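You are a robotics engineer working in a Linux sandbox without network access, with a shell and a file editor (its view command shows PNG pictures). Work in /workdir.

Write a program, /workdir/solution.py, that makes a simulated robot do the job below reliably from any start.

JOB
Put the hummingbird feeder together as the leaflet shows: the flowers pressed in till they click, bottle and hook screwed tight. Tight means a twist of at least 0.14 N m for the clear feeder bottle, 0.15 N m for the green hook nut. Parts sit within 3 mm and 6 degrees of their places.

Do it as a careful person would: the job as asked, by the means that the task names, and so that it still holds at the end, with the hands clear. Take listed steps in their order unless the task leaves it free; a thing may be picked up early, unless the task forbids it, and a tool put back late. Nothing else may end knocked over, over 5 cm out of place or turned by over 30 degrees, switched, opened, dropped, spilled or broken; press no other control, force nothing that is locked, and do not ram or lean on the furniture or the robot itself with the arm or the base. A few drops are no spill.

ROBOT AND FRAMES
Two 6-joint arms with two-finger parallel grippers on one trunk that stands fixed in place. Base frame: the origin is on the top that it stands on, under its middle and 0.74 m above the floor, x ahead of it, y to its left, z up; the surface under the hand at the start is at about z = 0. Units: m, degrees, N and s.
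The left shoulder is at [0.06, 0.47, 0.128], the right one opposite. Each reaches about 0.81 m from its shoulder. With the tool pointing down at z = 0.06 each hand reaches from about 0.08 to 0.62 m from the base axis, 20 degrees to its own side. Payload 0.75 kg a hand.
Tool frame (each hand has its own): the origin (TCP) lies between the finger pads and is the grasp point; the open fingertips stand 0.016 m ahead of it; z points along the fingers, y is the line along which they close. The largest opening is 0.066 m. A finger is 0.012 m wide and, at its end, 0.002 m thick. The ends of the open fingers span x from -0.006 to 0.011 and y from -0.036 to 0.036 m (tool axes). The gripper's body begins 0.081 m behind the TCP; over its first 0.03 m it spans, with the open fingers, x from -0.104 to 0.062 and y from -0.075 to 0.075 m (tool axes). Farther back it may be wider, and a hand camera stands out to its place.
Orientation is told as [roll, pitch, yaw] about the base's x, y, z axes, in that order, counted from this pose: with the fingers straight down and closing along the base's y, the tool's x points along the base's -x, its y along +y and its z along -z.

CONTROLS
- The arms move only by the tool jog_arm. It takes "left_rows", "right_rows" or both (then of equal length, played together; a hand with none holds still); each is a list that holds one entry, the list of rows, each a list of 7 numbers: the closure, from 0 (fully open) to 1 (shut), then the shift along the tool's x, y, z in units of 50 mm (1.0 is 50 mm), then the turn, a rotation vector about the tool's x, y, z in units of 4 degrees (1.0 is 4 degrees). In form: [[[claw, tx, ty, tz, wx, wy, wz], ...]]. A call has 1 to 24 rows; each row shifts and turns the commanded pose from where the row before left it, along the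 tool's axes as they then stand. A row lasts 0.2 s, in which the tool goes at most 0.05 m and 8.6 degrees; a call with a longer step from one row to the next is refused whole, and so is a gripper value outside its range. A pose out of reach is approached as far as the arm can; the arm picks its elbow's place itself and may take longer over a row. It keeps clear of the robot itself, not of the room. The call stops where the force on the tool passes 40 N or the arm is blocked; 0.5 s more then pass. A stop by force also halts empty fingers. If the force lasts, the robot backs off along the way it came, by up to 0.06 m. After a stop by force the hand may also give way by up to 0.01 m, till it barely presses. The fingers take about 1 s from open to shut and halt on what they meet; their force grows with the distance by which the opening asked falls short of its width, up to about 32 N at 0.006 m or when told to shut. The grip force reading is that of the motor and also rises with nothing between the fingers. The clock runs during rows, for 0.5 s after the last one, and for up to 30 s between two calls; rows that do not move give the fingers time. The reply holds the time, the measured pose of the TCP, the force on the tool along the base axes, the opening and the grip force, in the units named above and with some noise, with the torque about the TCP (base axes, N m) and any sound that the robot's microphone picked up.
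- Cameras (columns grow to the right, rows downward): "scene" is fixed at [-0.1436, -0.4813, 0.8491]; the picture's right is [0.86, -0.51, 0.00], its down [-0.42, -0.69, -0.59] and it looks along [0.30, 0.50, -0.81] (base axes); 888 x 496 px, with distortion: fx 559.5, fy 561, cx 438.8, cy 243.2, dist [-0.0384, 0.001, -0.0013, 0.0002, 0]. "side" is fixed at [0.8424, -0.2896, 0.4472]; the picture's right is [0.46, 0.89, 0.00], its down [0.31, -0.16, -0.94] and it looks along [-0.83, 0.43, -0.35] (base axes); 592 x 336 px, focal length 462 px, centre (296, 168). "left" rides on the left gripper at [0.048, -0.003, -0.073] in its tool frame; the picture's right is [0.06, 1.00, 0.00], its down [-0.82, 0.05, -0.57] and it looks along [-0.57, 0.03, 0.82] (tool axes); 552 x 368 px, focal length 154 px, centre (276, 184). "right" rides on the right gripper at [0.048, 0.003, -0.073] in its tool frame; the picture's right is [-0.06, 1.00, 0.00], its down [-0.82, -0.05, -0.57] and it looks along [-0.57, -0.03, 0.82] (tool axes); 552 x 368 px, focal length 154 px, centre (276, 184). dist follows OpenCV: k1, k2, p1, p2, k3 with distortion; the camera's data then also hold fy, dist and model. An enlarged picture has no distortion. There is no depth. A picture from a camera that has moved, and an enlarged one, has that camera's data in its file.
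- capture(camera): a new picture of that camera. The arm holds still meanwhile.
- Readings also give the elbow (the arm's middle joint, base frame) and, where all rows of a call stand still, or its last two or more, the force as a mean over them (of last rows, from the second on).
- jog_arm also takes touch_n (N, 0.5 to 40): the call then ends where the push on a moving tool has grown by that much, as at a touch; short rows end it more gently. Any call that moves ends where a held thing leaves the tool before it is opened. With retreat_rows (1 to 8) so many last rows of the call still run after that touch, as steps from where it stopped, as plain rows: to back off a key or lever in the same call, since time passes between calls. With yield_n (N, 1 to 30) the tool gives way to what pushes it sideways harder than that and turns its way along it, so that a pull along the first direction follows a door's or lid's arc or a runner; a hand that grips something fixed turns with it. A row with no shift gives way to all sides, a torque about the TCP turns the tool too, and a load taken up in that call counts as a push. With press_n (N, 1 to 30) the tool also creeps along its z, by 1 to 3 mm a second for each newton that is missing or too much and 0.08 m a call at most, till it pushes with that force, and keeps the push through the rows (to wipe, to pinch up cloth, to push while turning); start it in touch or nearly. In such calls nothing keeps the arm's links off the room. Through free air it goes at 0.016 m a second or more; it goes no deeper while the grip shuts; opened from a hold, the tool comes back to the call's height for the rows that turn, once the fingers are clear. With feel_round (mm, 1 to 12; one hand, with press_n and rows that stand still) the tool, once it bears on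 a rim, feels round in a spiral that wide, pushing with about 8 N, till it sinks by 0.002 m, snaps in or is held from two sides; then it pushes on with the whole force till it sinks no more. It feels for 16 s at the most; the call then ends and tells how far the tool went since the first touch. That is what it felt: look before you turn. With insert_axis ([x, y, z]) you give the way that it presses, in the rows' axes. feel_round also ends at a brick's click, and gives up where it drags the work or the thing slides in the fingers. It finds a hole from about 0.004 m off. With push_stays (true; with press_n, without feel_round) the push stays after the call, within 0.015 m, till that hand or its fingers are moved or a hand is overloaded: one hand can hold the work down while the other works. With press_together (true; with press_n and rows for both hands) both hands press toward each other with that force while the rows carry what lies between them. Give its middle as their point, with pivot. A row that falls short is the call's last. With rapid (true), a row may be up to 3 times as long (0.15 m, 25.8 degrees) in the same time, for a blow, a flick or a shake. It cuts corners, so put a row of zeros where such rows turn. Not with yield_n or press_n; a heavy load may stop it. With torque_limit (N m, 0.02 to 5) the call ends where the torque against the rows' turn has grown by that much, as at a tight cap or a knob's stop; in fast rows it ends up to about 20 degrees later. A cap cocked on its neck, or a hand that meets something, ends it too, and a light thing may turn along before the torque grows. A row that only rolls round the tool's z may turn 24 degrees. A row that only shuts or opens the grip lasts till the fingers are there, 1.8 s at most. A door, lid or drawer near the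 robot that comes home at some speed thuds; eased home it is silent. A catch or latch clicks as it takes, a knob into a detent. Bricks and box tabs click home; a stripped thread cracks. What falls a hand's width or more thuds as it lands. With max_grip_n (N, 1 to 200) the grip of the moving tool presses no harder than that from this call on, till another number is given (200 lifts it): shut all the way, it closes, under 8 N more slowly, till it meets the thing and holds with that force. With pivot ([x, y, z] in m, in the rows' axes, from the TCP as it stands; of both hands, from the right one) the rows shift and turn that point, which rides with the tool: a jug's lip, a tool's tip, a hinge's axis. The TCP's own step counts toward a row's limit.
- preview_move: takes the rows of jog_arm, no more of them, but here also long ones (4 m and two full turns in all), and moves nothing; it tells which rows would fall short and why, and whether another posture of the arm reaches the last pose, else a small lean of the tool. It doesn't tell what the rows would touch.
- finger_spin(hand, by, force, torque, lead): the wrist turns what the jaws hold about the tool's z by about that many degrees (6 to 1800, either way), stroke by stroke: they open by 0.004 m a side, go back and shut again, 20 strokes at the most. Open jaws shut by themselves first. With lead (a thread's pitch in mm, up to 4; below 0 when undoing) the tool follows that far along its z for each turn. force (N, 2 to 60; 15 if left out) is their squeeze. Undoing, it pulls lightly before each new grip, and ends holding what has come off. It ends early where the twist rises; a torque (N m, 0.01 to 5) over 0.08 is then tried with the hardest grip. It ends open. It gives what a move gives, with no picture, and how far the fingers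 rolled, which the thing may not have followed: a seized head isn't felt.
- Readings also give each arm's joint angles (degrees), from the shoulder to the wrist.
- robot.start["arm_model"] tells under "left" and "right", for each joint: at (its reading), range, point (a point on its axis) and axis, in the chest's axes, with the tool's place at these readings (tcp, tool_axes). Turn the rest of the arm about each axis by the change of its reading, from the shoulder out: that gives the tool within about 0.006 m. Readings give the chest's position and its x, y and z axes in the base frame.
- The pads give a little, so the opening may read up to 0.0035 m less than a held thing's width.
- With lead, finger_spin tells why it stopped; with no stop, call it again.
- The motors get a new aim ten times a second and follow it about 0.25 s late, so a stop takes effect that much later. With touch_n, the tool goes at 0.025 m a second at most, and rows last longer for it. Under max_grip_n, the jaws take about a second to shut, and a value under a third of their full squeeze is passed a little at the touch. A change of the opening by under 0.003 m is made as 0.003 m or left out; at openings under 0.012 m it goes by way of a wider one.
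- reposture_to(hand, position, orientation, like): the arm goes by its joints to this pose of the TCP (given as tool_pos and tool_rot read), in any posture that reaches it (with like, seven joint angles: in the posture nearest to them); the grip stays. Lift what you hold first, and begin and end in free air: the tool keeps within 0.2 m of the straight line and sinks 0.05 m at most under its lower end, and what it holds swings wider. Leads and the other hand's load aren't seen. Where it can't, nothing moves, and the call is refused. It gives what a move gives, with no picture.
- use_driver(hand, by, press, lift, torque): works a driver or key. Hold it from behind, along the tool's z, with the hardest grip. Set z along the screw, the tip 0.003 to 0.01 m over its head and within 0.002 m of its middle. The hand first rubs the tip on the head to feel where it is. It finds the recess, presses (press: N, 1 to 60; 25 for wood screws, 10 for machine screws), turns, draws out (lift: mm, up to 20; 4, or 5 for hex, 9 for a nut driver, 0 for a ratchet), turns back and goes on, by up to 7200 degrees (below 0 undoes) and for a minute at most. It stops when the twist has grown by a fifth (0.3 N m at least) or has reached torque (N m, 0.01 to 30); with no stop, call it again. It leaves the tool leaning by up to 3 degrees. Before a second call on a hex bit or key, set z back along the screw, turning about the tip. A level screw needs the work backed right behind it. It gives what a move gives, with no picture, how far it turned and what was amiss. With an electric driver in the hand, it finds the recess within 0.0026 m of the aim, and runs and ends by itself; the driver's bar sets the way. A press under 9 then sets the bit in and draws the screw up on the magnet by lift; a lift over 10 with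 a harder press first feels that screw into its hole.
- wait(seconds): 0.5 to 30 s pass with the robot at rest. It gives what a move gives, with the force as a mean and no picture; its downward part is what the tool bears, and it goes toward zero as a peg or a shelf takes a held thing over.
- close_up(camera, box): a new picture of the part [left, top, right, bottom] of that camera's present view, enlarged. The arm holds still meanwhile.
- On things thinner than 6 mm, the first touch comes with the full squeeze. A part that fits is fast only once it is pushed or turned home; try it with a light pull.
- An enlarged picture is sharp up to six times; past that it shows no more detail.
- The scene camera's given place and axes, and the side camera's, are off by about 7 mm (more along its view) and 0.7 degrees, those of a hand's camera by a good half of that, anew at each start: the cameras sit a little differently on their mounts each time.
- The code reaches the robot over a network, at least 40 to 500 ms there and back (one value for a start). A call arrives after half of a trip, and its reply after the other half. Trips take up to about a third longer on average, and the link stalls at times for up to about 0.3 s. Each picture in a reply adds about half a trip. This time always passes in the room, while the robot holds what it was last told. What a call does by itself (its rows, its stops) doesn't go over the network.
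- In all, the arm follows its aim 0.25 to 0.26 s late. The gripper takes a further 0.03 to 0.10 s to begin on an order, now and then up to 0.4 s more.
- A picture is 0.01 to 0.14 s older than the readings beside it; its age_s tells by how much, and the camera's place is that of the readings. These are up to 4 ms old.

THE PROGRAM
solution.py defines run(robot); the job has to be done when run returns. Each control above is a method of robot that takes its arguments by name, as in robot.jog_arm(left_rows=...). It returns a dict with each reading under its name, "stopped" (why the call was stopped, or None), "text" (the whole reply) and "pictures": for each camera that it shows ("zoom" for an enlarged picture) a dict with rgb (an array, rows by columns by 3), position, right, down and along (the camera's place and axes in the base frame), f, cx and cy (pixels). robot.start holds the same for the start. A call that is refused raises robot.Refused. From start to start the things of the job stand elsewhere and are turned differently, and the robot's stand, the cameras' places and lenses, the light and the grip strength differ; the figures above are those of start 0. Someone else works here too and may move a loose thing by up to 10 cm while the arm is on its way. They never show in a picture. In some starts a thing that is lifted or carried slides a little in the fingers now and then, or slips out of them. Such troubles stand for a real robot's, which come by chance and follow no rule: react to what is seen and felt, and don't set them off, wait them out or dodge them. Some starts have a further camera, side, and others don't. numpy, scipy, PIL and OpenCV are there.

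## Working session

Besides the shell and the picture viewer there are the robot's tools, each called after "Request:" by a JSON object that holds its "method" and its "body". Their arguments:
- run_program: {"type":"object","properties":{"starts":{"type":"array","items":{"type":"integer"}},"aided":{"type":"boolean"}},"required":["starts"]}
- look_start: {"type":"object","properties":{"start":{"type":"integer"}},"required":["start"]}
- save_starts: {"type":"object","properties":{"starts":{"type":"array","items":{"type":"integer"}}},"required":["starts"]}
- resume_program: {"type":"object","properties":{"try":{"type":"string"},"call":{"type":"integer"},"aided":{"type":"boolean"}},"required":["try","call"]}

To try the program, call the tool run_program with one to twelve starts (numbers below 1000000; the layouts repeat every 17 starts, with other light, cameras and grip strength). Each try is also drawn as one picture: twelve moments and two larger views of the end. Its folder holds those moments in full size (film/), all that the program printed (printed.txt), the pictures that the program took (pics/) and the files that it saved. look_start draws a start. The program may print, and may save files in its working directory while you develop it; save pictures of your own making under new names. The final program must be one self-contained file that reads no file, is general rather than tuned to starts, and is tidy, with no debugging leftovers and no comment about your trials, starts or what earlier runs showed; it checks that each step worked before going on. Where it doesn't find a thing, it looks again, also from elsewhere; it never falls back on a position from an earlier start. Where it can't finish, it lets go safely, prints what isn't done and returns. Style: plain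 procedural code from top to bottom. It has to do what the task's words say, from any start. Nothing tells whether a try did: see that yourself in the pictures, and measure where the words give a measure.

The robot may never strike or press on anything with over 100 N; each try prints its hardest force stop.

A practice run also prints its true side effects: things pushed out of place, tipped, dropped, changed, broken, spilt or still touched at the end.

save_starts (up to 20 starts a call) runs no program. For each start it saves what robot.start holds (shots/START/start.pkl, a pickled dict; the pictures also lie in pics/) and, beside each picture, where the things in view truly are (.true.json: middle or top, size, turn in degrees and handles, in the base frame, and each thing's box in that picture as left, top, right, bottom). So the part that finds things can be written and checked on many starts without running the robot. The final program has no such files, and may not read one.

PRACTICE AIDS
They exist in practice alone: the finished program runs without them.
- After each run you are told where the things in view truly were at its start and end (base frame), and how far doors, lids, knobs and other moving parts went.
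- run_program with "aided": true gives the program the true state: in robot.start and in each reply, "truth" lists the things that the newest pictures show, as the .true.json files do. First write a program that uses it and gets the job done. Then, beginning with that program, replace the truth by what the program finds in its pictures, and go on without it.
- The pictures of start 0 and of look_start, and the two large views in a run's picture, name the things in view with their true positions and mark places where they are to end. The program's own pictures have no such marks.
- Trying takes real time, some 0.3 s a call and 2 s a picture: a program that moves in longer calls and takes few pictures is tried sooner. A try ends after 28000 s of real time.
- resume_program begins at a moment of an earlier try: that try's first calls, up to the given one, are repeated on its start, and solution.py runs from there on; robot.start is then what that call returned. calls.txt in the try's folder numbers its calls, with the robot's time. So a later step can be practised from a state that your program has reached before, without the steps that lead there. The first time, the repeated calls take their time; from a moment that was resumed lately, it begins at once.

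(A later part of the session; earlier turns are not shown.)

View /workdir/pics/sheet0.png

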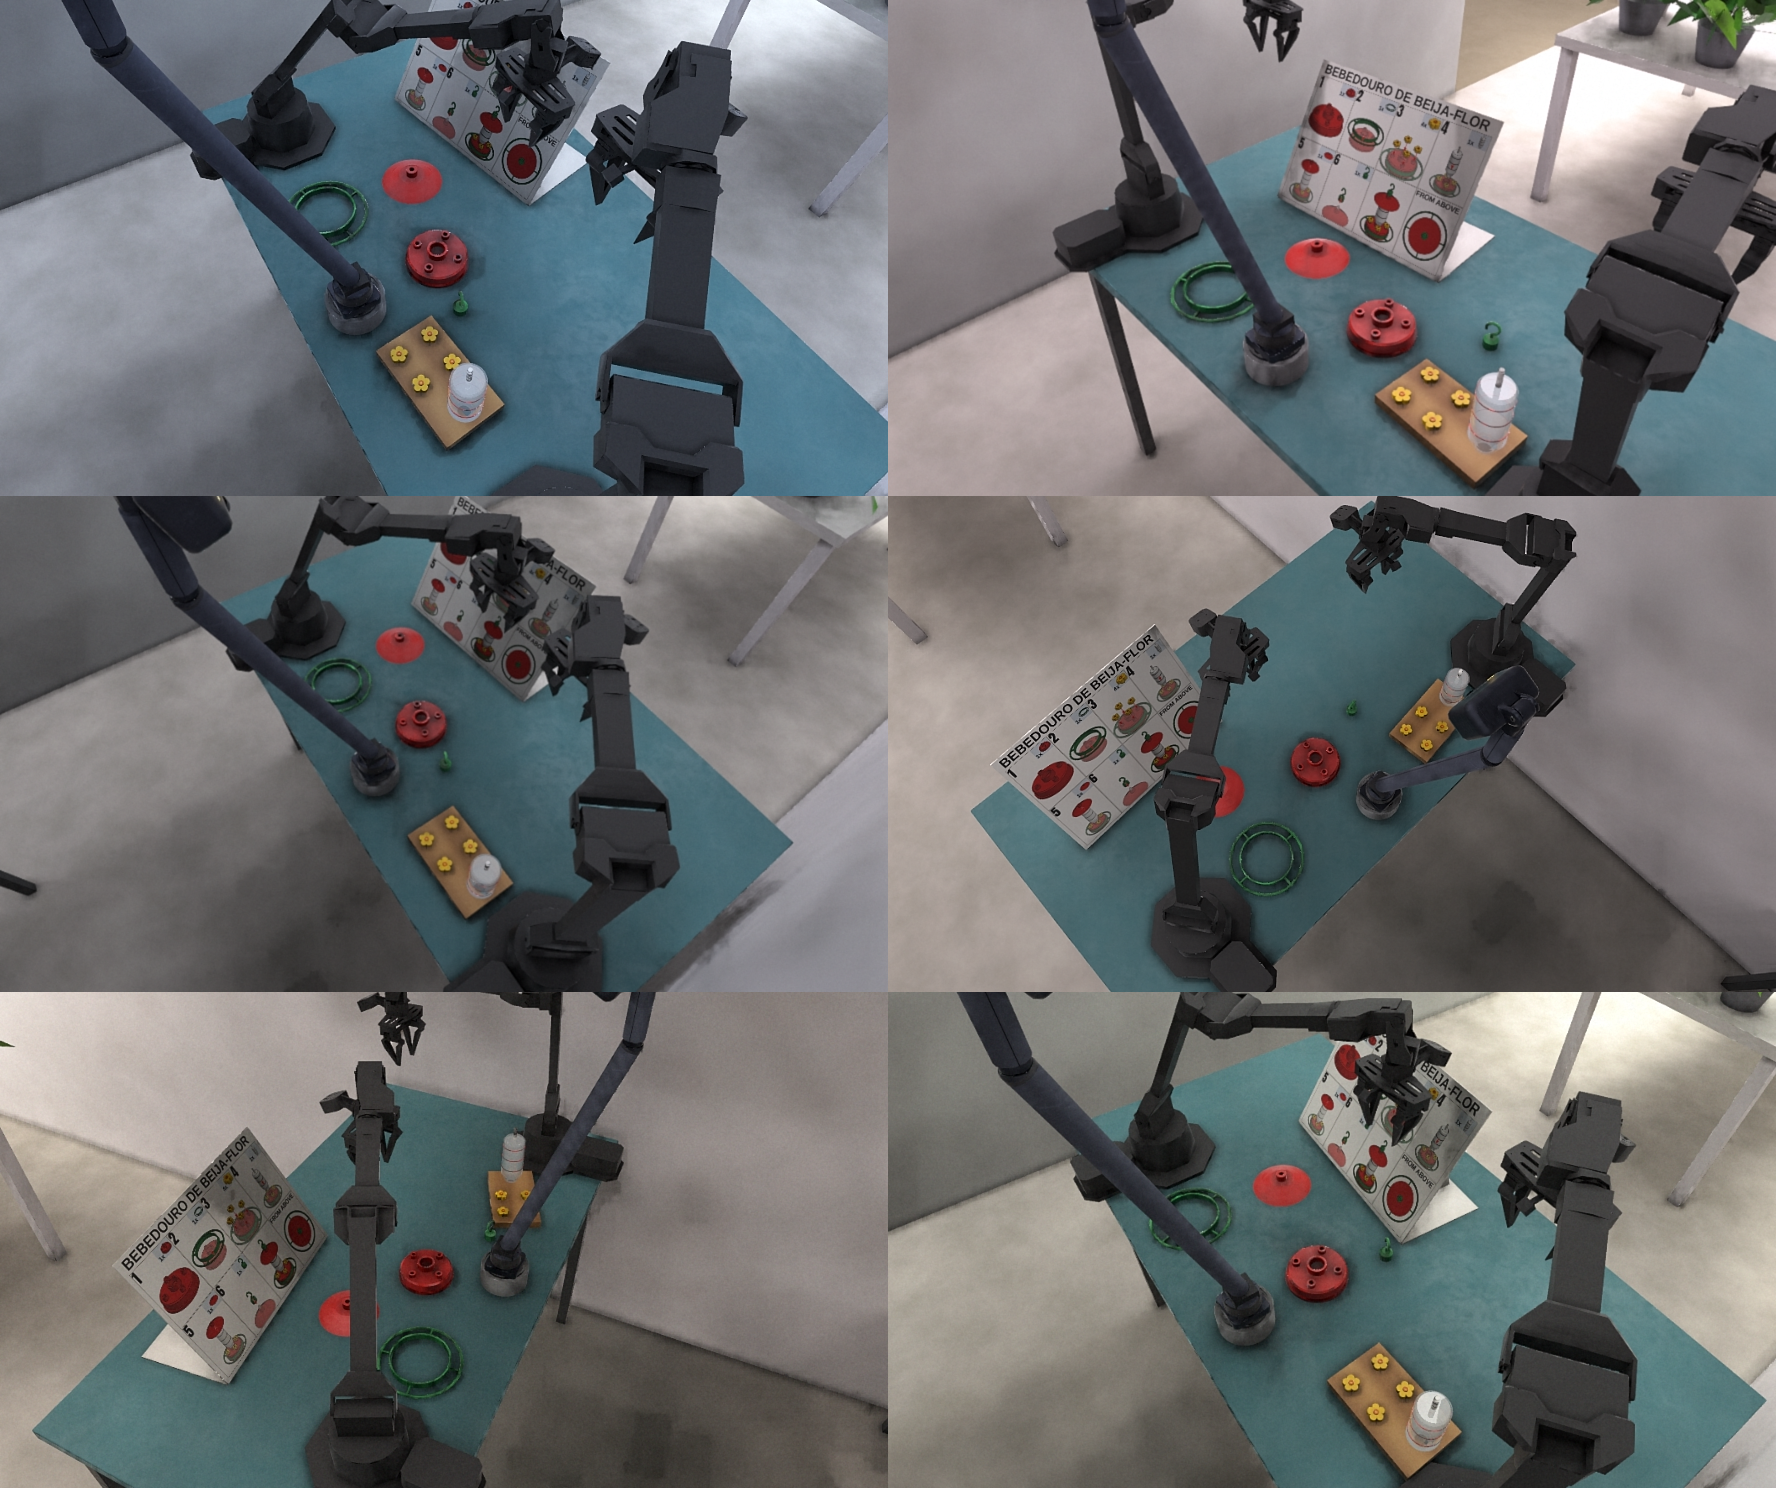

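View /workdir/pics/sheet1.png

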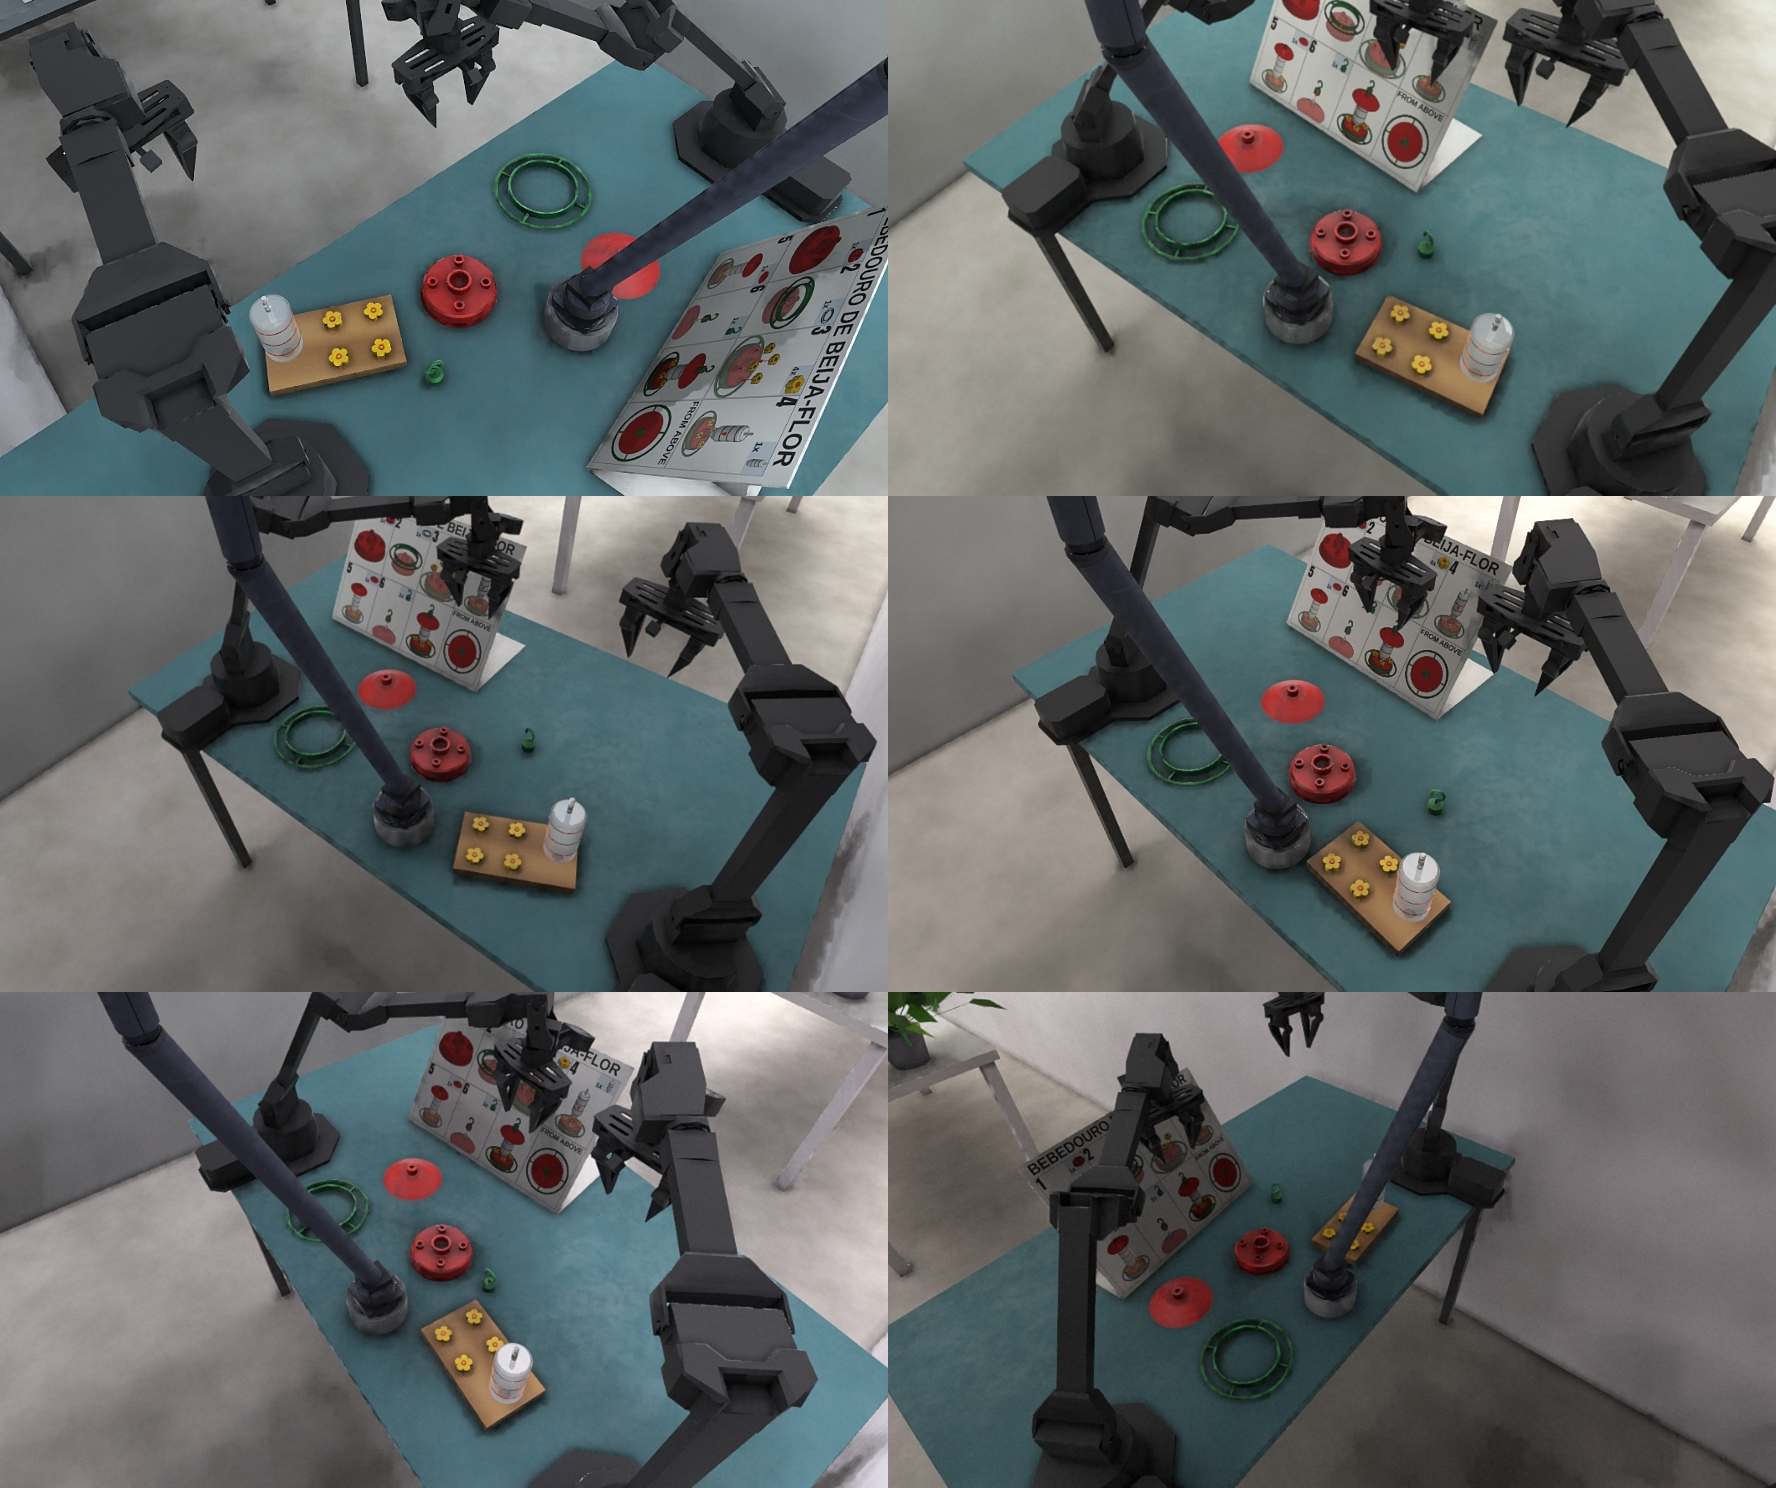

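View /workdir/pics/sheet2.png

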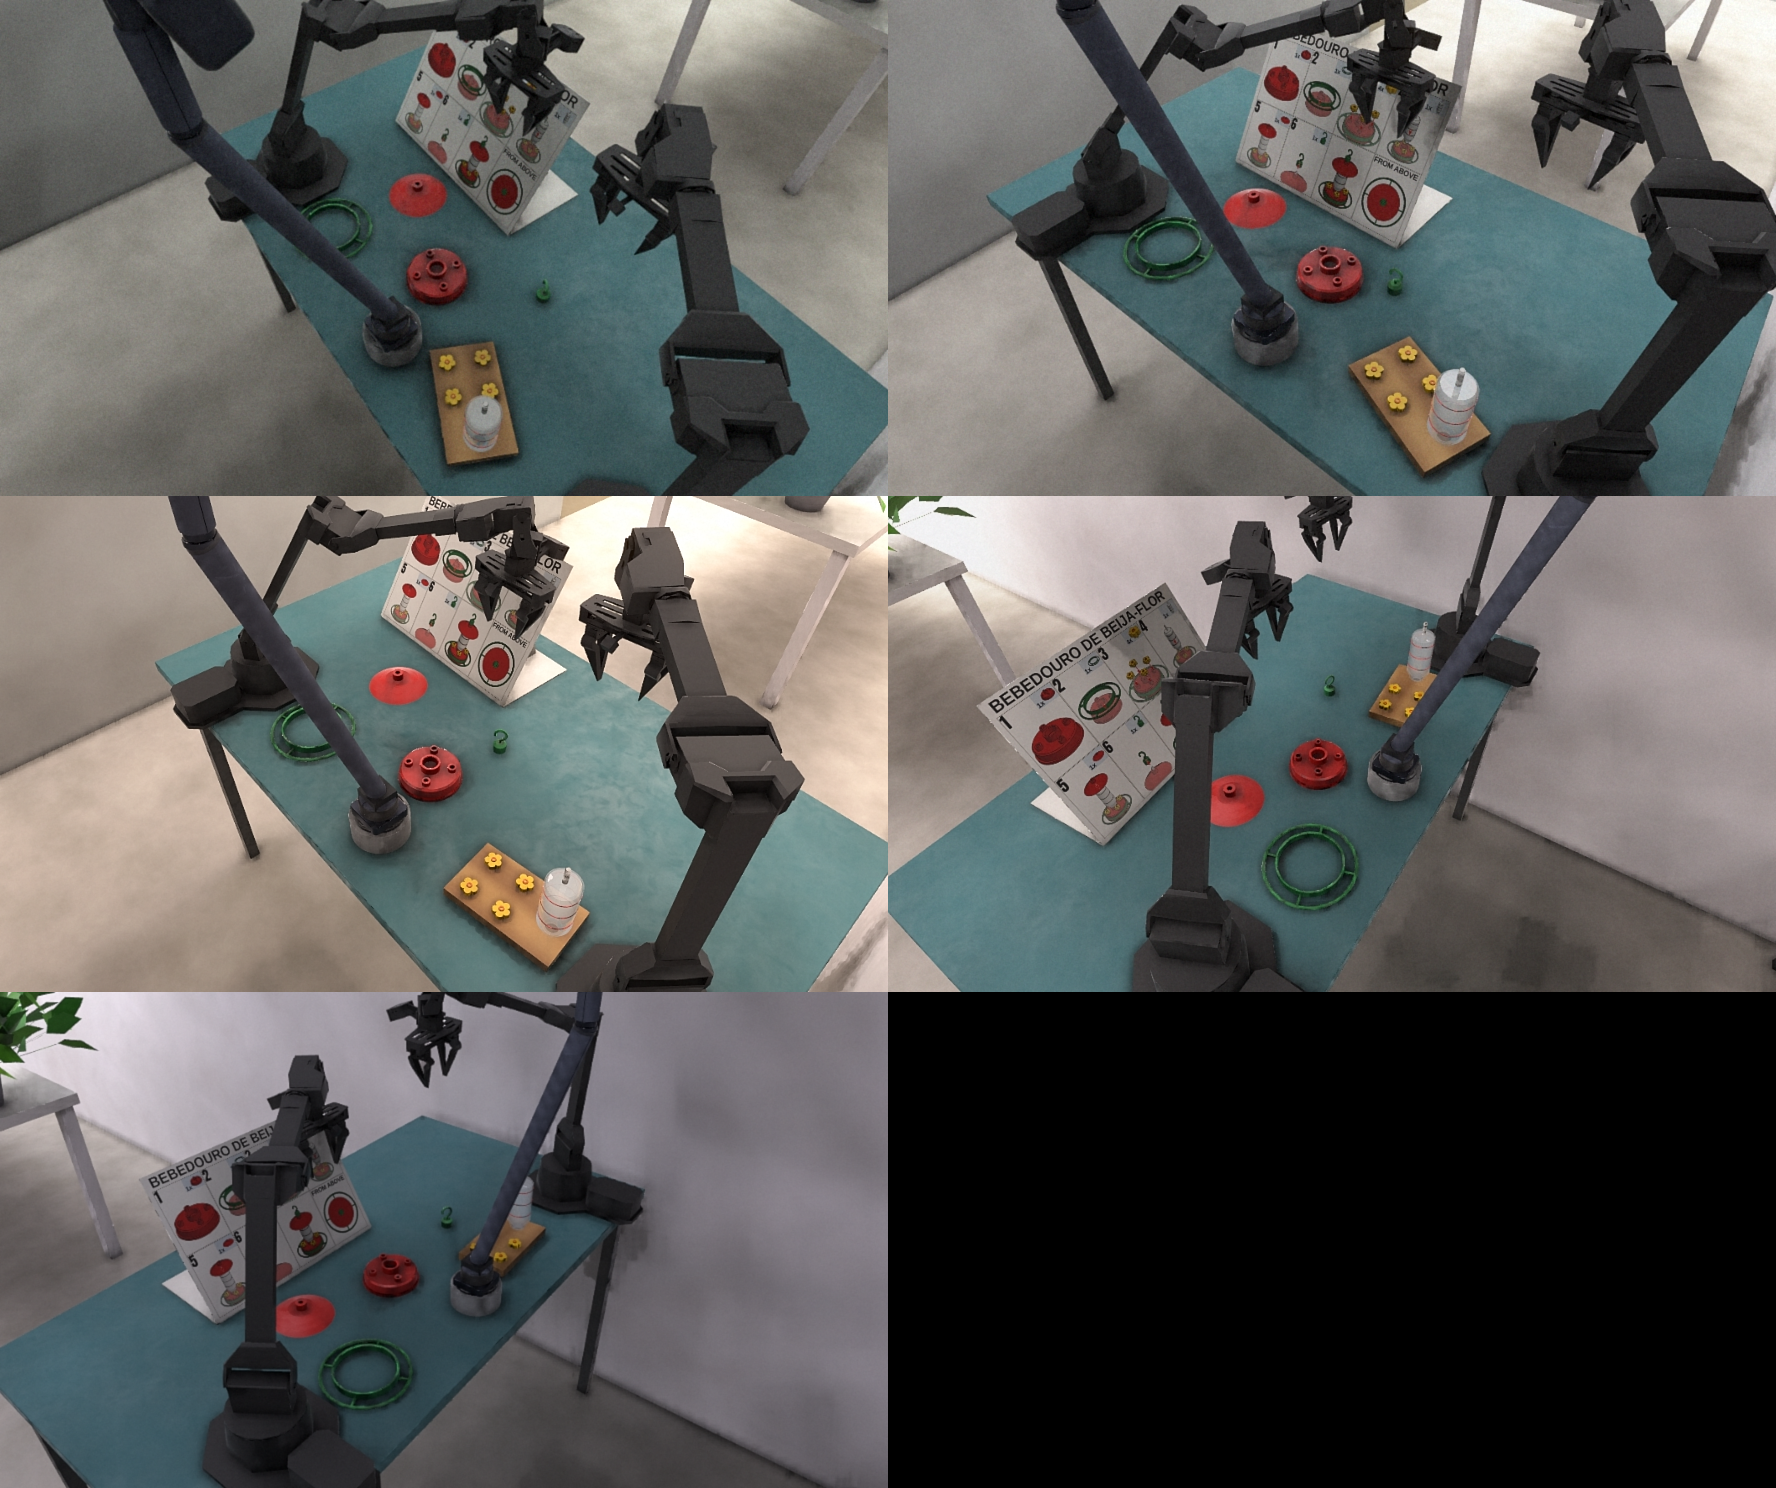

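```bash
cd /workdir; cat > solution.py <<'EOF'
import numpy as np
from PIL import Image
def run(robot):
    r = robot.close_up(camera="scene", box=[380,50,620,290])
    print(r['text'])
    print({k:(v if k!='rgb' else v.shape) for k,v in r['pictures']['zoom'].items()})
    for box in ([410,70,520,180],[500,90,620,200],[390,140,500,250],[470,160,590,280],[440,280,550,370],[380,225,480,290],[270,250,390,330],[575,310,635,360],[490,355,590,440],[560,355,650,465]):
        r = robot.close_up(camera="scene", box=box)
        print(r['clock'],{k:(v if k!='rgb' else v.shape) for k,v in r['pictures']['zoom'].items()})
    import json
    for t in robot.start['truth']:
        if t['name'] in ('red feeder dish','green perch ring','red feeder roof','green hook nut','clear feeder bottle','drying board'):
            p=robot.start['pictures']['side']
            d=np.array(t['centre'])-p['position']
            u=p['cx']+p['f']*(d@p['right'])/(d@p['along']); v=p['cy']+p['f']*(d@p['down'])/(d@p['along'])
            s=max(t['size'])*p['f']/(d@p['along'])*0.65
            try:
                r = robot.close_up(camera="side", box=[int(u-s),int(v-s*0.7),int(u+s),int(v+s*0.7)])
                print(t['name'],r['clock'])
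            except Exception as e: print(e)
    print(robot.start['truth'])
    print([m for m in dir(robot) if not m.startswith('_')])
EOF
```

```text
(no output)
```

Request:
{"method": "run_program", "body": {"starts": [1], "aided": true}}

```text
start 1: the program crashed; ended at 1 s after 2 calls; force stops 0; side effects: none; picture: runs/002_start1/film.png
truly, at the start (base frame, m): red feeder dish middle [0.168, -0.068, 0.02], turned -108.0 degrees; green perch ring middle [0.031, 0.204, 0.006], turned -67.0 degrees; red feeder roof middle [0.225, 0.152, 0.017], turned -92.0 degrees; yellow feeder flower middle [0.076, -0.194, 0.019], turned -93.0 degrees; yellow feeder flower middle [0.072, -0.254, 0.019], turned -93.0 degrees; yellow feeder flower middle [0.135, -0.197, 0.019], turned -93.0 degrees; yellow feeder flower middle [0.132, -0.257, 0.019], turned -93.0 degrees; clear feeder bottle middle [0.098, -0.324, 0.086], turned -93.0 degrees; green hook nut middle [0.271, -0.21, 0.026], turned -69.0 degrees; leaflet middle [0.413, 0.161, 0.133], turned -86.0 degrees; drying board middle [0.102, -0.259, 0.009], turned -93.0 degrees
truly, at the end (base frame, m): red feeder dish middle [0.168, -0.068, 0.02], turned -108.0 degrees; green perch ring middle [0.031, 0.204, 0.006], turned -67.0 degrees; red feeder roof middle [0.225, 0.152, 0.017], turned -92.0 degrees; yellow feeder flower middle [0.076, -0.194, 0.019], turned -93.0 degrees; yellow feeder flower middle [0.072, -0.254, 0.019], turned -93.0 degrees; yellow feeder flower middle [0.135, -0.197, 0.019], turned -93.0 degrees; yellow feeder flower middle [0.132, -0.257, 0.019], turned -93.0 degrees; clear feeder bottle middle [0.098, -0.324, 0.086], turned -93.0 degrees; green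 hook nut middle [0.271, -0.21, 0.026], turned -69.0 degrees; leaflet middle [0.413, 0.161, 0.133], turned -86.0 degrees; drying board middle [0.102, -0.259, 0.009], turned -93.0 degrees
2.07 times; it has an f, cx and cy of its own
{'position': array([-0.4303, -0.5747,  0.7686]), 'right': array([ 0.7223, -0.6915,  0.    ]), 'down': array([-0.4129, -0.4313, -0.8021]), 'along': array([ 0.5547,  0.5794, -0.5971]), 'f': 1357.3, 'cx': 316.3, 'cy': 401.0, 'age_s': 0.028, 'rgb': (498, 888, 3)}
Traceback (most recent call last):
  File "solution.py", line 9, in run
    print(r['clock'],{k:(v if k!='rgb' else v.shape) for k,v in r['pictures']['zoom'].items()})
          ~^^^^^^^^^
KeyError: 'clock'
```

```bash
cd /workdir; sed -i "s/r\['clock'\]/r.get('clock')/" solution.py; ls -R runs | head -40
```

```text
runs:
002_start1

runs/002_start1:
calls.txt
film
film.png
pics
printed.txt
solution.py

runs/002_start1/film:
00_0s.png
01_0s.png
02_0s.png
03_0s.png
04_0s.png
05_0s.png
06_1s.png
07_1s.png
08_1s.png
09_1s.png
10_1s.png
11_1s.png

runs/002_start1/pics:
000_left.json
000_left.png
000_right.json
000_right.png
000_scene.json
000_scene.png
000_side.json
000_side.png
001_zoom.json
001_zoom.png
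002_zoom.json
002_zoom.png
```

Request:
{"method": "run_program", "body": {"starts": [1], "aided": true}}

```text
start 1: the program ran to its end; ended at 5 s after 17 calls; force stops 0; side effects: none; picture: runs/003_start1/film.png
truly, at the start (base frame, m): red feeder dish middle [0.168, -0.068, 0.02], turned -108.0 degrees; green perch ring middle [0.031, 0.204, 0.006], turned -67.0 degrees; red feeder roof middle [0.225, 0.152, 0.017], turned -92.0 degrees; yellow feeder flower middle [0.076, -0.194, 0.019], turned -93.0 degrees; yellow feeder flower middle [0.072, -0.254, 0.019], turned -93.0 degrees; yellow feeder flower middle [0.135, -0.197, 0.019], turned -93.0 degrees; yellow feeder flower middle [0.132, -0.257, 0.019], turned -93.0 degrees; clear feeder bottle middle [0.098, -0.324, 0.086], turned -93.0 degrees; green hook nut middle [0.271, -0.21, 0.026], turned -69.0 degrees; leaflet middle [0.413, 0.161, 0.133], turned -86.0 degrees; drying board middle [0.102, -0.259, 0.009], turned -93.0 degrees
truly, at the end (base frame, m): red feeder dish middle [0.168, -0.068, 0.02], turned -108.0 degrees; green perch ring middle [0.031, 0.204, 0.006], turned -67.0 degrees; red feeder roof middle [0.225, 0.152, 0.017], turned -92.0 degrees; yellow feeder flower middle [0.076, -0.194, 0.019], turned -93.0 degrees; yellow feeder flower middle [0.072, -0.254, 0.019], turned -93.0 degrees; yellow feeder flower middle [0.135, -0.197, 0.019], turned -93.0 degrees; yellow feeder flower middle [0.132, -0.257, 0.019], turned -93.0 degrees; clear feeder bottle middle [0.098, -0.324, 0.086], turned -93.0 degrees; green hook nut middle [0.271, -0.21, 0.026], turned -69.0 degrees; leaflet middle [0.413, 0.161, 0.133], turned -86.0 degrees; drying board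 middle [0.102, -0.259, 0.009], turned -93.0 degrees
-0.6915,  0.    ]), 'down': array([-0.4129, -0.4313, -0.8021]), 'along': array([ 0.5547,  0.5794, -0.5971]), 'f': 6482.8, 'cx': -1207.4, 'cy': -661.5, 'age_s': 0.052, 'rgb': (498, 888, 3)}
None {'position': array([-0.4303, -0.5747,  0.7686]), 'right': array([ 0.7223, -0.6915,  0.    ]), 'down': array([-0.4129, -0.4313, -0.8021]), 'along': array([ 0.5547,  0.5794, -0.5971]), 'f': 3799.6, 'cx': -146.1, 'cy': -648.1, 'age_s': 0.03, 'rgb': (498, 888, 3)}
None {'position': array([-0.4303, -0.5747,  0.7686]), 'right': array([ 0.7223, -0.6915,  0.    ]), 'down': array([-0.4129, -0.4313, -0.8021]), 'along': array([ 0.5547,  0.5794, -0.5971]), 'f': 2926.3, 'cx': -303.6, 'cy': -499.9, 'age_s': 0.042, 'rgb': (498, 888, 3)}
red feeder dish None
green perch ring None
red feeder roof None
clear feeder bottle None
green hook nut None
drying board None
[{'name': 'red feeder dish', 'centre': [0.168, -0.068, 0.02], 'size': [0.116, 0.116, 0.04], 'yaw': -108.0, 'tilt': 0, 'foot_top_z': [0.0, 0.04]}, {'name': 'green perch ring', 'centre': [0.031, 0.204, 0.006], 'size': [0.165, 0.165, 0.015], 'yaw': -67.0, 'tilt': 0, 'foot_top_z': [-0.001, 0.014]}, {'name': 'red feeder roof', 'centre': [0.225, 0.152, 0.017], 'size': [0.124, 0.122, 0.034], 'yaw': -92.0, 'tilt': 0, 'foot_top_z': [0.0, 0.034]}, {'name': 'yellow feeder flower', 'centre': [0.076, -0.194, 0.019], 'size': [0.026, 0.027, 0.017], 'yaw': -93.0, 'tilt': 0, 'foot_top_z': [0.01, 0.027]}, {'name': 'yellow feeder flower', 'centre': [0.072, -0.254, 0.019], 'size': [0.026, 0.027, 0.017], 'yaw': -93.0, 'tilt': 0, 'foot_top_z': [0.01, 0.027]}, {'name': 'yellow feeder flower', 'centre': [0.135, -0.197, 0.019], 'size': [0.026, 0.027, 0.017], 'yaw': -93.0, 'tilt': 0, 'foot_top_z': [0.01, 0.027]},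 {'name': 'yellow feeder flower', 'centre': [0.132, -0.257, 0.019], 'size': [0.026, 0.027, 0.017], 'yaw': -93.0, 'tilt': 0, 'foot_top_z': [0.01, 0.027]}, {'name': 'clear feeder bottle', 'centre': [0.098, -0.324, 0.086], 'size': [0.052, 0.052, 0.16], 'yaw': -93.0, 'tilt': 0, 'foot_top_z': [0.006, 0.166]}, {'name': 'green hook nut', 'centre': [0.271, -0.21, 0.026], 'size': [0.028, 0.025, 0.052], 'yaw': -69.0, 'tilt': 0, 'foot_top_z': [0.0, 0.052]}, {'name': 'leaflet', 'centre': [0.413, 0.161, 0.133], 'size': [0.42, 0.193, 0.265], 'yaw': -86.0, 'tilt': 0, 'foot_top_z': [0.0, 0.265]}, {'name': 'drying board', 'centre': [0.102, -0.259, 0.009], 'size': [0.19, 0.11, 0.018], 'yaw': -93.0, 'tilt': 0, 'foot_top_z': [0.0, 0.018]}]
['Refused', 'start']
```

```bash
cd /workdir; mkdir -p tools; cat > tools/sheet.py <<'EOF'
import sys
from PIL import Image, ImageDraw
def sheet(files,out,cols=2,w=888,crop=None):
    ims=[Image.open(f).convert('RGB') for f in files]
    if crop: ims=[i.crop(crop) for i in ims]
    ims=[i.resize((w,int(i.height*w/i.width)),Image.LANCZOS) for i in ims]
    h=max(i.height for i in ims)
    rows=(len(ims)+cols-1)//cols
    S=Image.new('RGB',(w*cols,h*rows))
    for k,i in enumerate(ims):
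        ImageDraw.Draw(i).text((4,4),'/'.join(files[k].split('/')[-3:]),fill=(255,255,0))
        S.paste(i,((k%cols)*w,(k//cols)*h))
    S.save(out)
if __name__=='__main__':
    sheet(sys.argv[4:],sys.argv[1],int(sys.argv[2]),int(sys.argv[3]))
EOF
R=runs/003_start1/pics; python3 tools/sheet.py pics/a.png 2 888 $R/00[2-5]_zoom.png; python3 tools/sheet.py pics/b.png 2 800 $R/00[6-9]_zoom.png $R/01[01]_zoom.png;  python3 tools/sheet.py pics/c.png 3 592 $R/01[2-7]_zoom.png
```

```text
(no output)
```

View /workdir/pics/a.png

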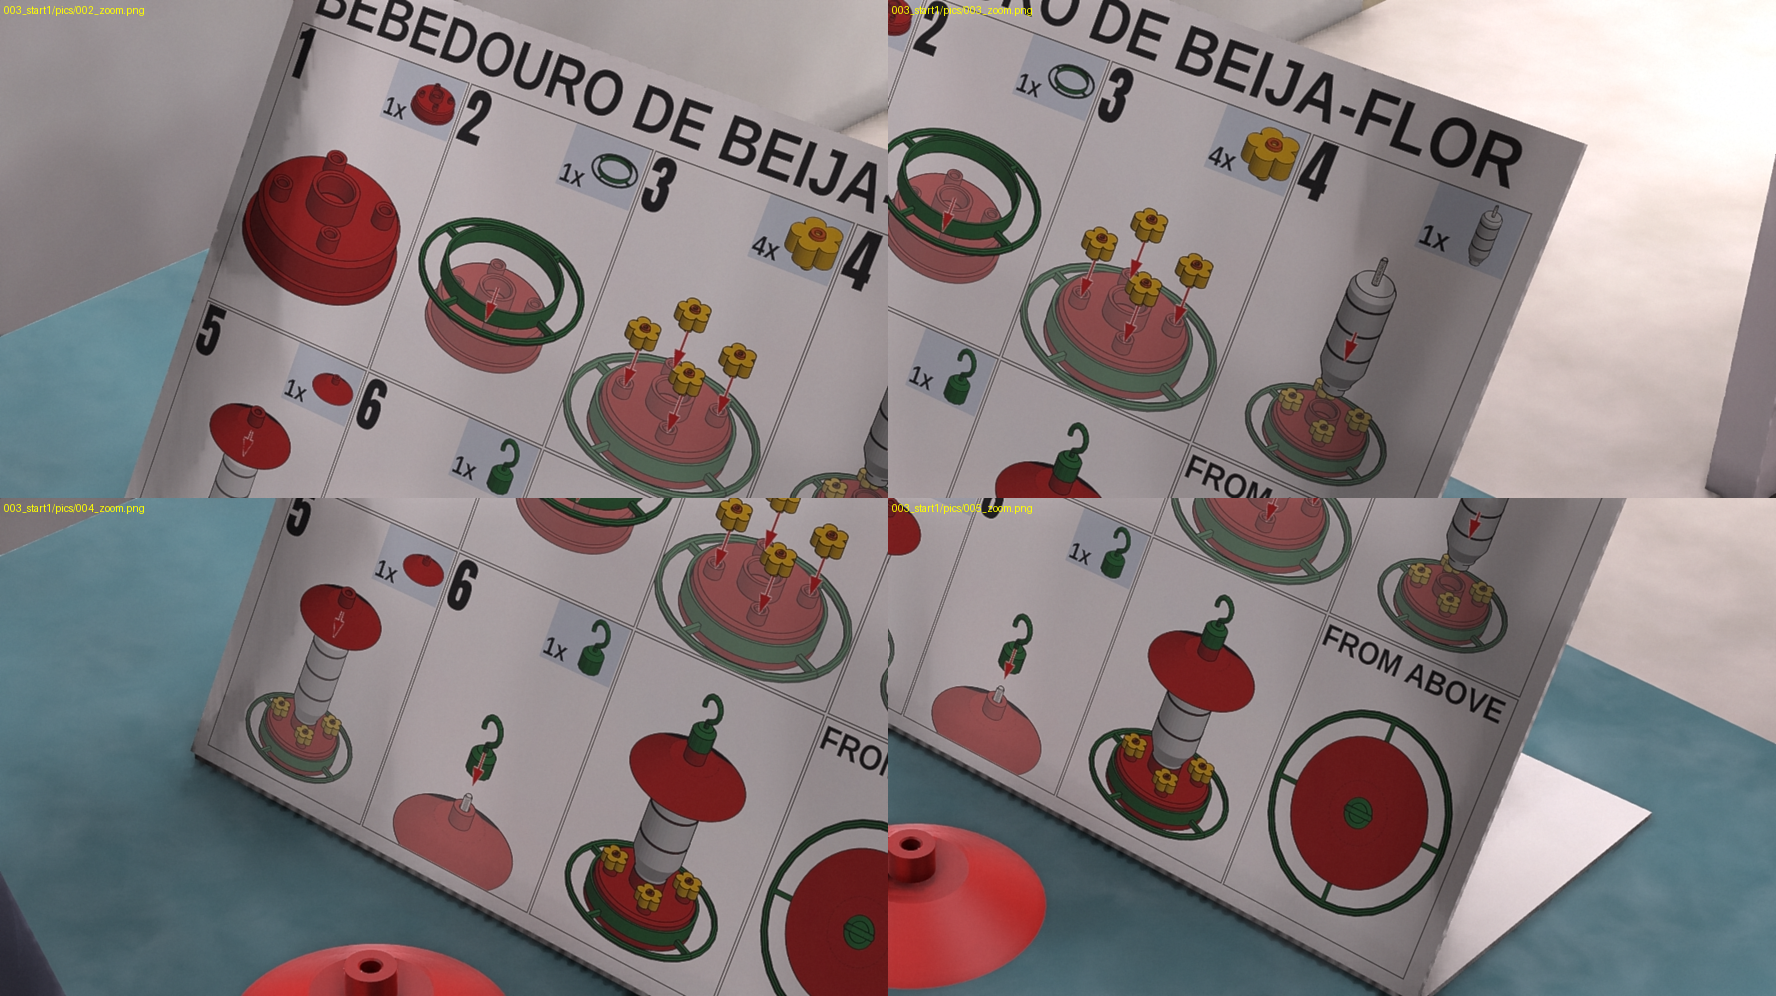

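View /workdir/pics/b.png

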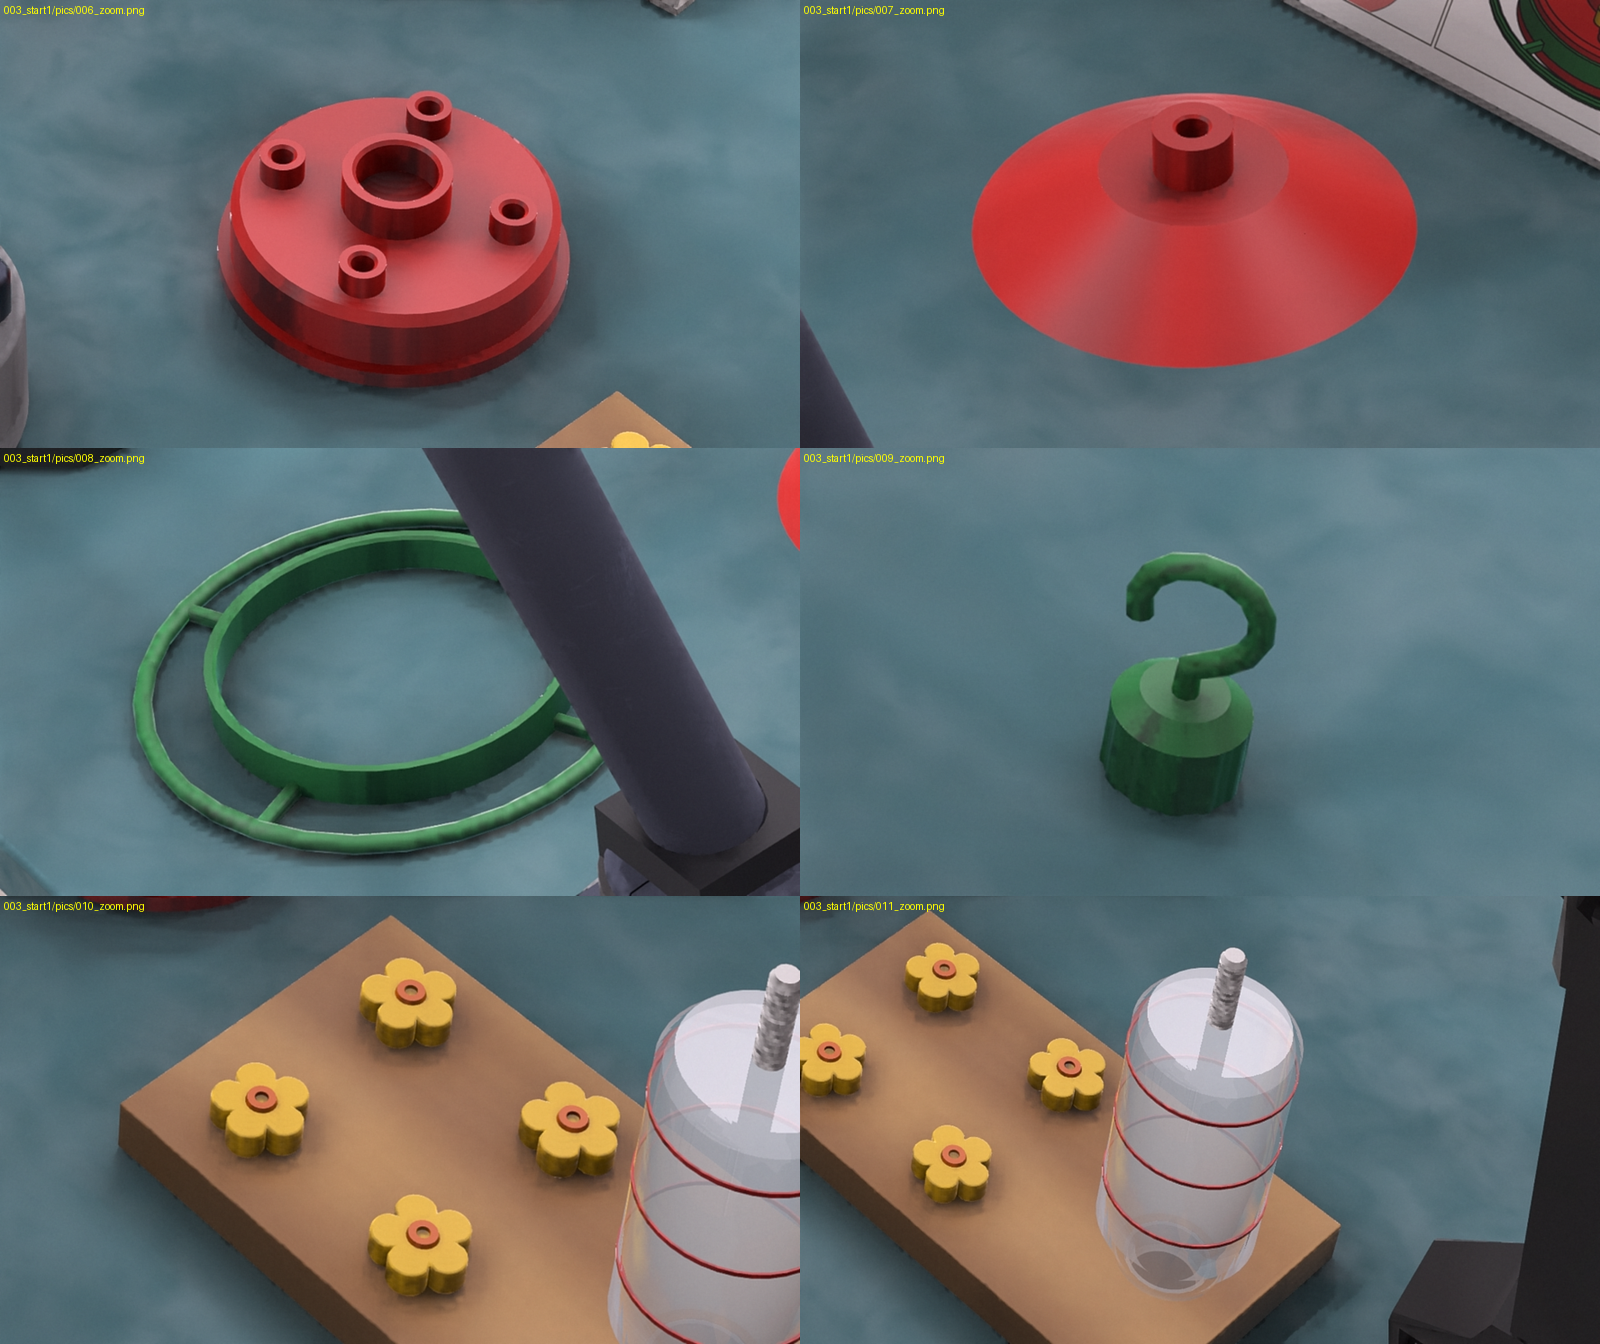

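View /workdir/pics/c.png

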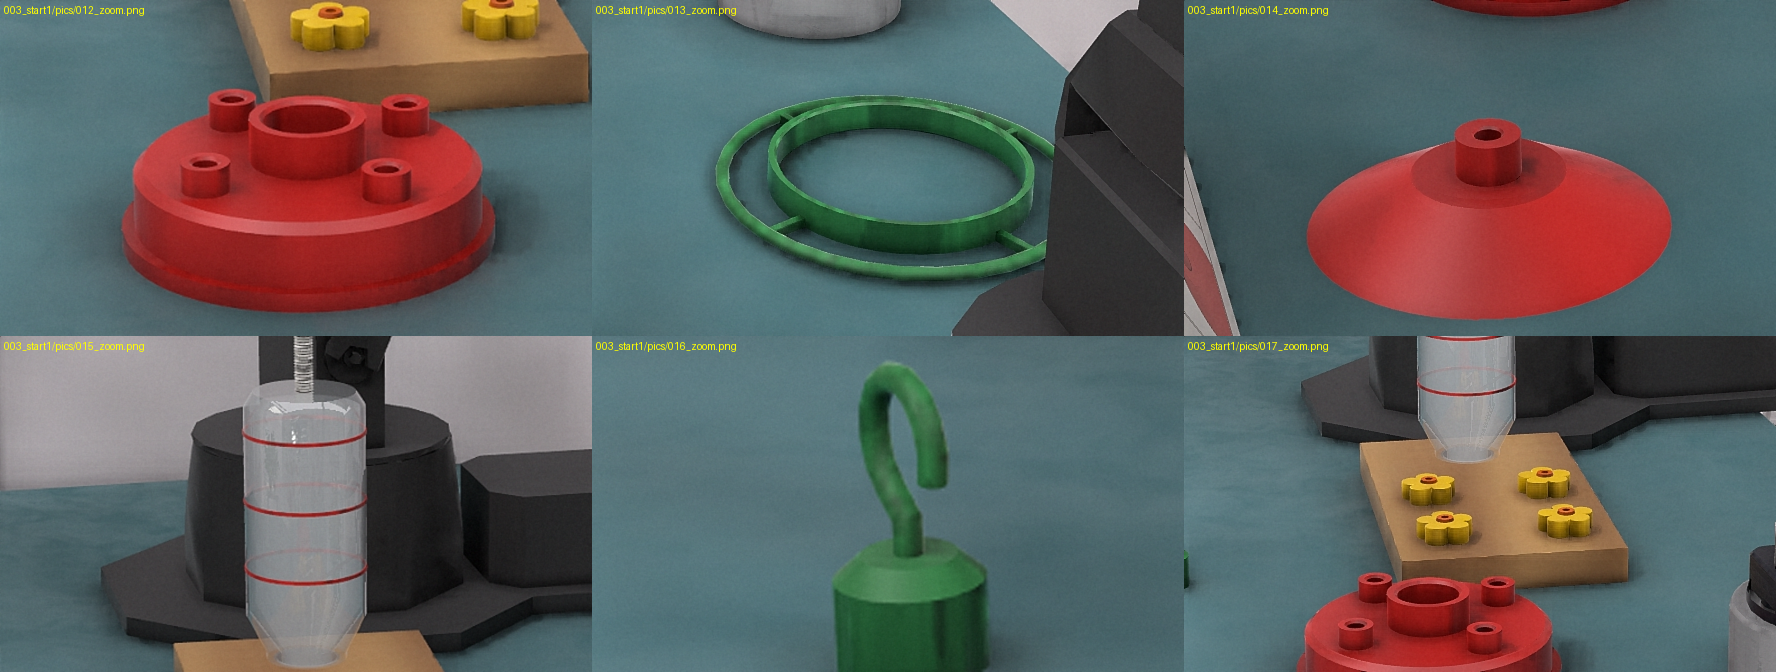

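```bash
cd /workdir
cat > solution.py <<'EOF'
import numpy as np, pickle, time
from scipy.spatial.transform import Rotation as Rot
R0=np.diag([-1.,1,-1])
def rot_of(rpy): return Rot.from_euler('xyz',rpy,degrees=True).as_matrix()@R0
def rpy_of(R): return Rot.from_matrix(R@R0).as_euler('xyz',degrees=True)
def rows_to(p,R,p1,R1,claw,step=0.03,ang=6):
    rv=Rot.from_matrix(R.T@R1).as_rotvec(degrees=True)
    n=int(max(1,np.ceil(np.linalg.norm(p1-p)/step),np.ceil(np.linalg.norm(rv)/ang)))
    rows=[];Rk=R.copy();dR=Rot.from_rotvec(rv/n,degrees=True).as_matrix()
    for k in range(n):
        rows.append([claw]+list(Rk.T@(p1-p)/n/0.05)+list(rv/n/4)); Rk=Rk@dR
    return [[float(x) for x in r] for r in rows]
def run(robot):
    s=robot.start
    cmd={h:(np.array(s[h+'_tool_pos']),rot_of(s[h+'_tool_rot'])) for h in('left','right')}
    def show(r,h,tag=''):
        print(tag,'t',r['clock'],'cmd',np.round(cmd[h][0],4),np.round(rpy_of(cmd[h][1]),1),'got',r[h+'_tool_pos'],r[h+'_tool_rot'],'F',r[h+'_ft_force'],r[h+'_moment'],'w',r[h+'_width'],r[h+'_grasp_force'],r['stopped'],list(r['pictures']),r[h+'_joint angles'])
    def go(h,p,rpy,claw=0,tag=''):
        rows=rows_to(*cmd[h],np.array(p),rot_of(rpy),claw)
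        for i in range(0,len(rows),24):
            r=robot.jog_arm(**{h+'_rows':[rows[i:i+24]]})
        cmd[h]=(np.array(p),rot_of(rpy)); show(r,h,tag); return r
    h='right'
    for i in range(3):
        r=robot.jog_arm(right_rows=[[[0,0,0,0,0,0,0]]]); show(r,h,'zero')
    print(r['text'])
    d=[t for t in s['truth'] if 'dish' in t['name']][0]['centre']
    go(h,[d[0],d[1],0.25],[0,0,0])
    go(h,[d[0],d[1],0.12],[0,0,0])
    r=robot.capture(camera=h); print(r['text'],r.keys())
    for i in range(2):
        r=robot.jog_arm(right_rows=[[[0,0,0,0,0,0,0]]]); show(r,h,'zero')
    for k in range(1,7): go(h,[d[0]+0.001*k,d[1],0.12],[0,0,0],tag='x+')
    for k in range(5,-4,-1): go(h,[d[0]+0.001*k,d[1],0.12],[0,0,0],tag='x-')
    for k in range(1,7): go(h,[d[0],d[1]+0.001*k,0.12],[0,0,0],tag='y+')
    for k in range(5,-4,-1): go(h,[d[0],d[1]+0.001*k,0.12],[0,0,0],tag='y-')
    for k in range(1,7): go(h,[d[0],d[1],0.12+0.002*k],[0,0,0],tag='z+')
    for k in range(5,-4,-1): go(h,[d[0],d[1],0.12+0.002*k],[0,0,0],tag='z-')
    go(h,[d[0],d[1],0.08],[0,0,0])
    robot.capture(camera=h)
    robot.close_up(camera=h,box=[176,20,376,220])
    go(h,[d[0],d[1],0.08],[0,0,0],claw=0.6)
    robot.capture(camera=h)
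    go(h,[d[0],d[1],0.08],[0,0,0],claw=1)
    robot.capture(camera=h)
    robot.close_up(camera=h,box=[226,110,326,190])
    robot.capture(camera='side')
    robot.capture(camera='scene')
    print(robot.preview_move(right_rows=[[[0,0,0,0,0,0,60]]]))
EOF
```

```text
(no output)
```

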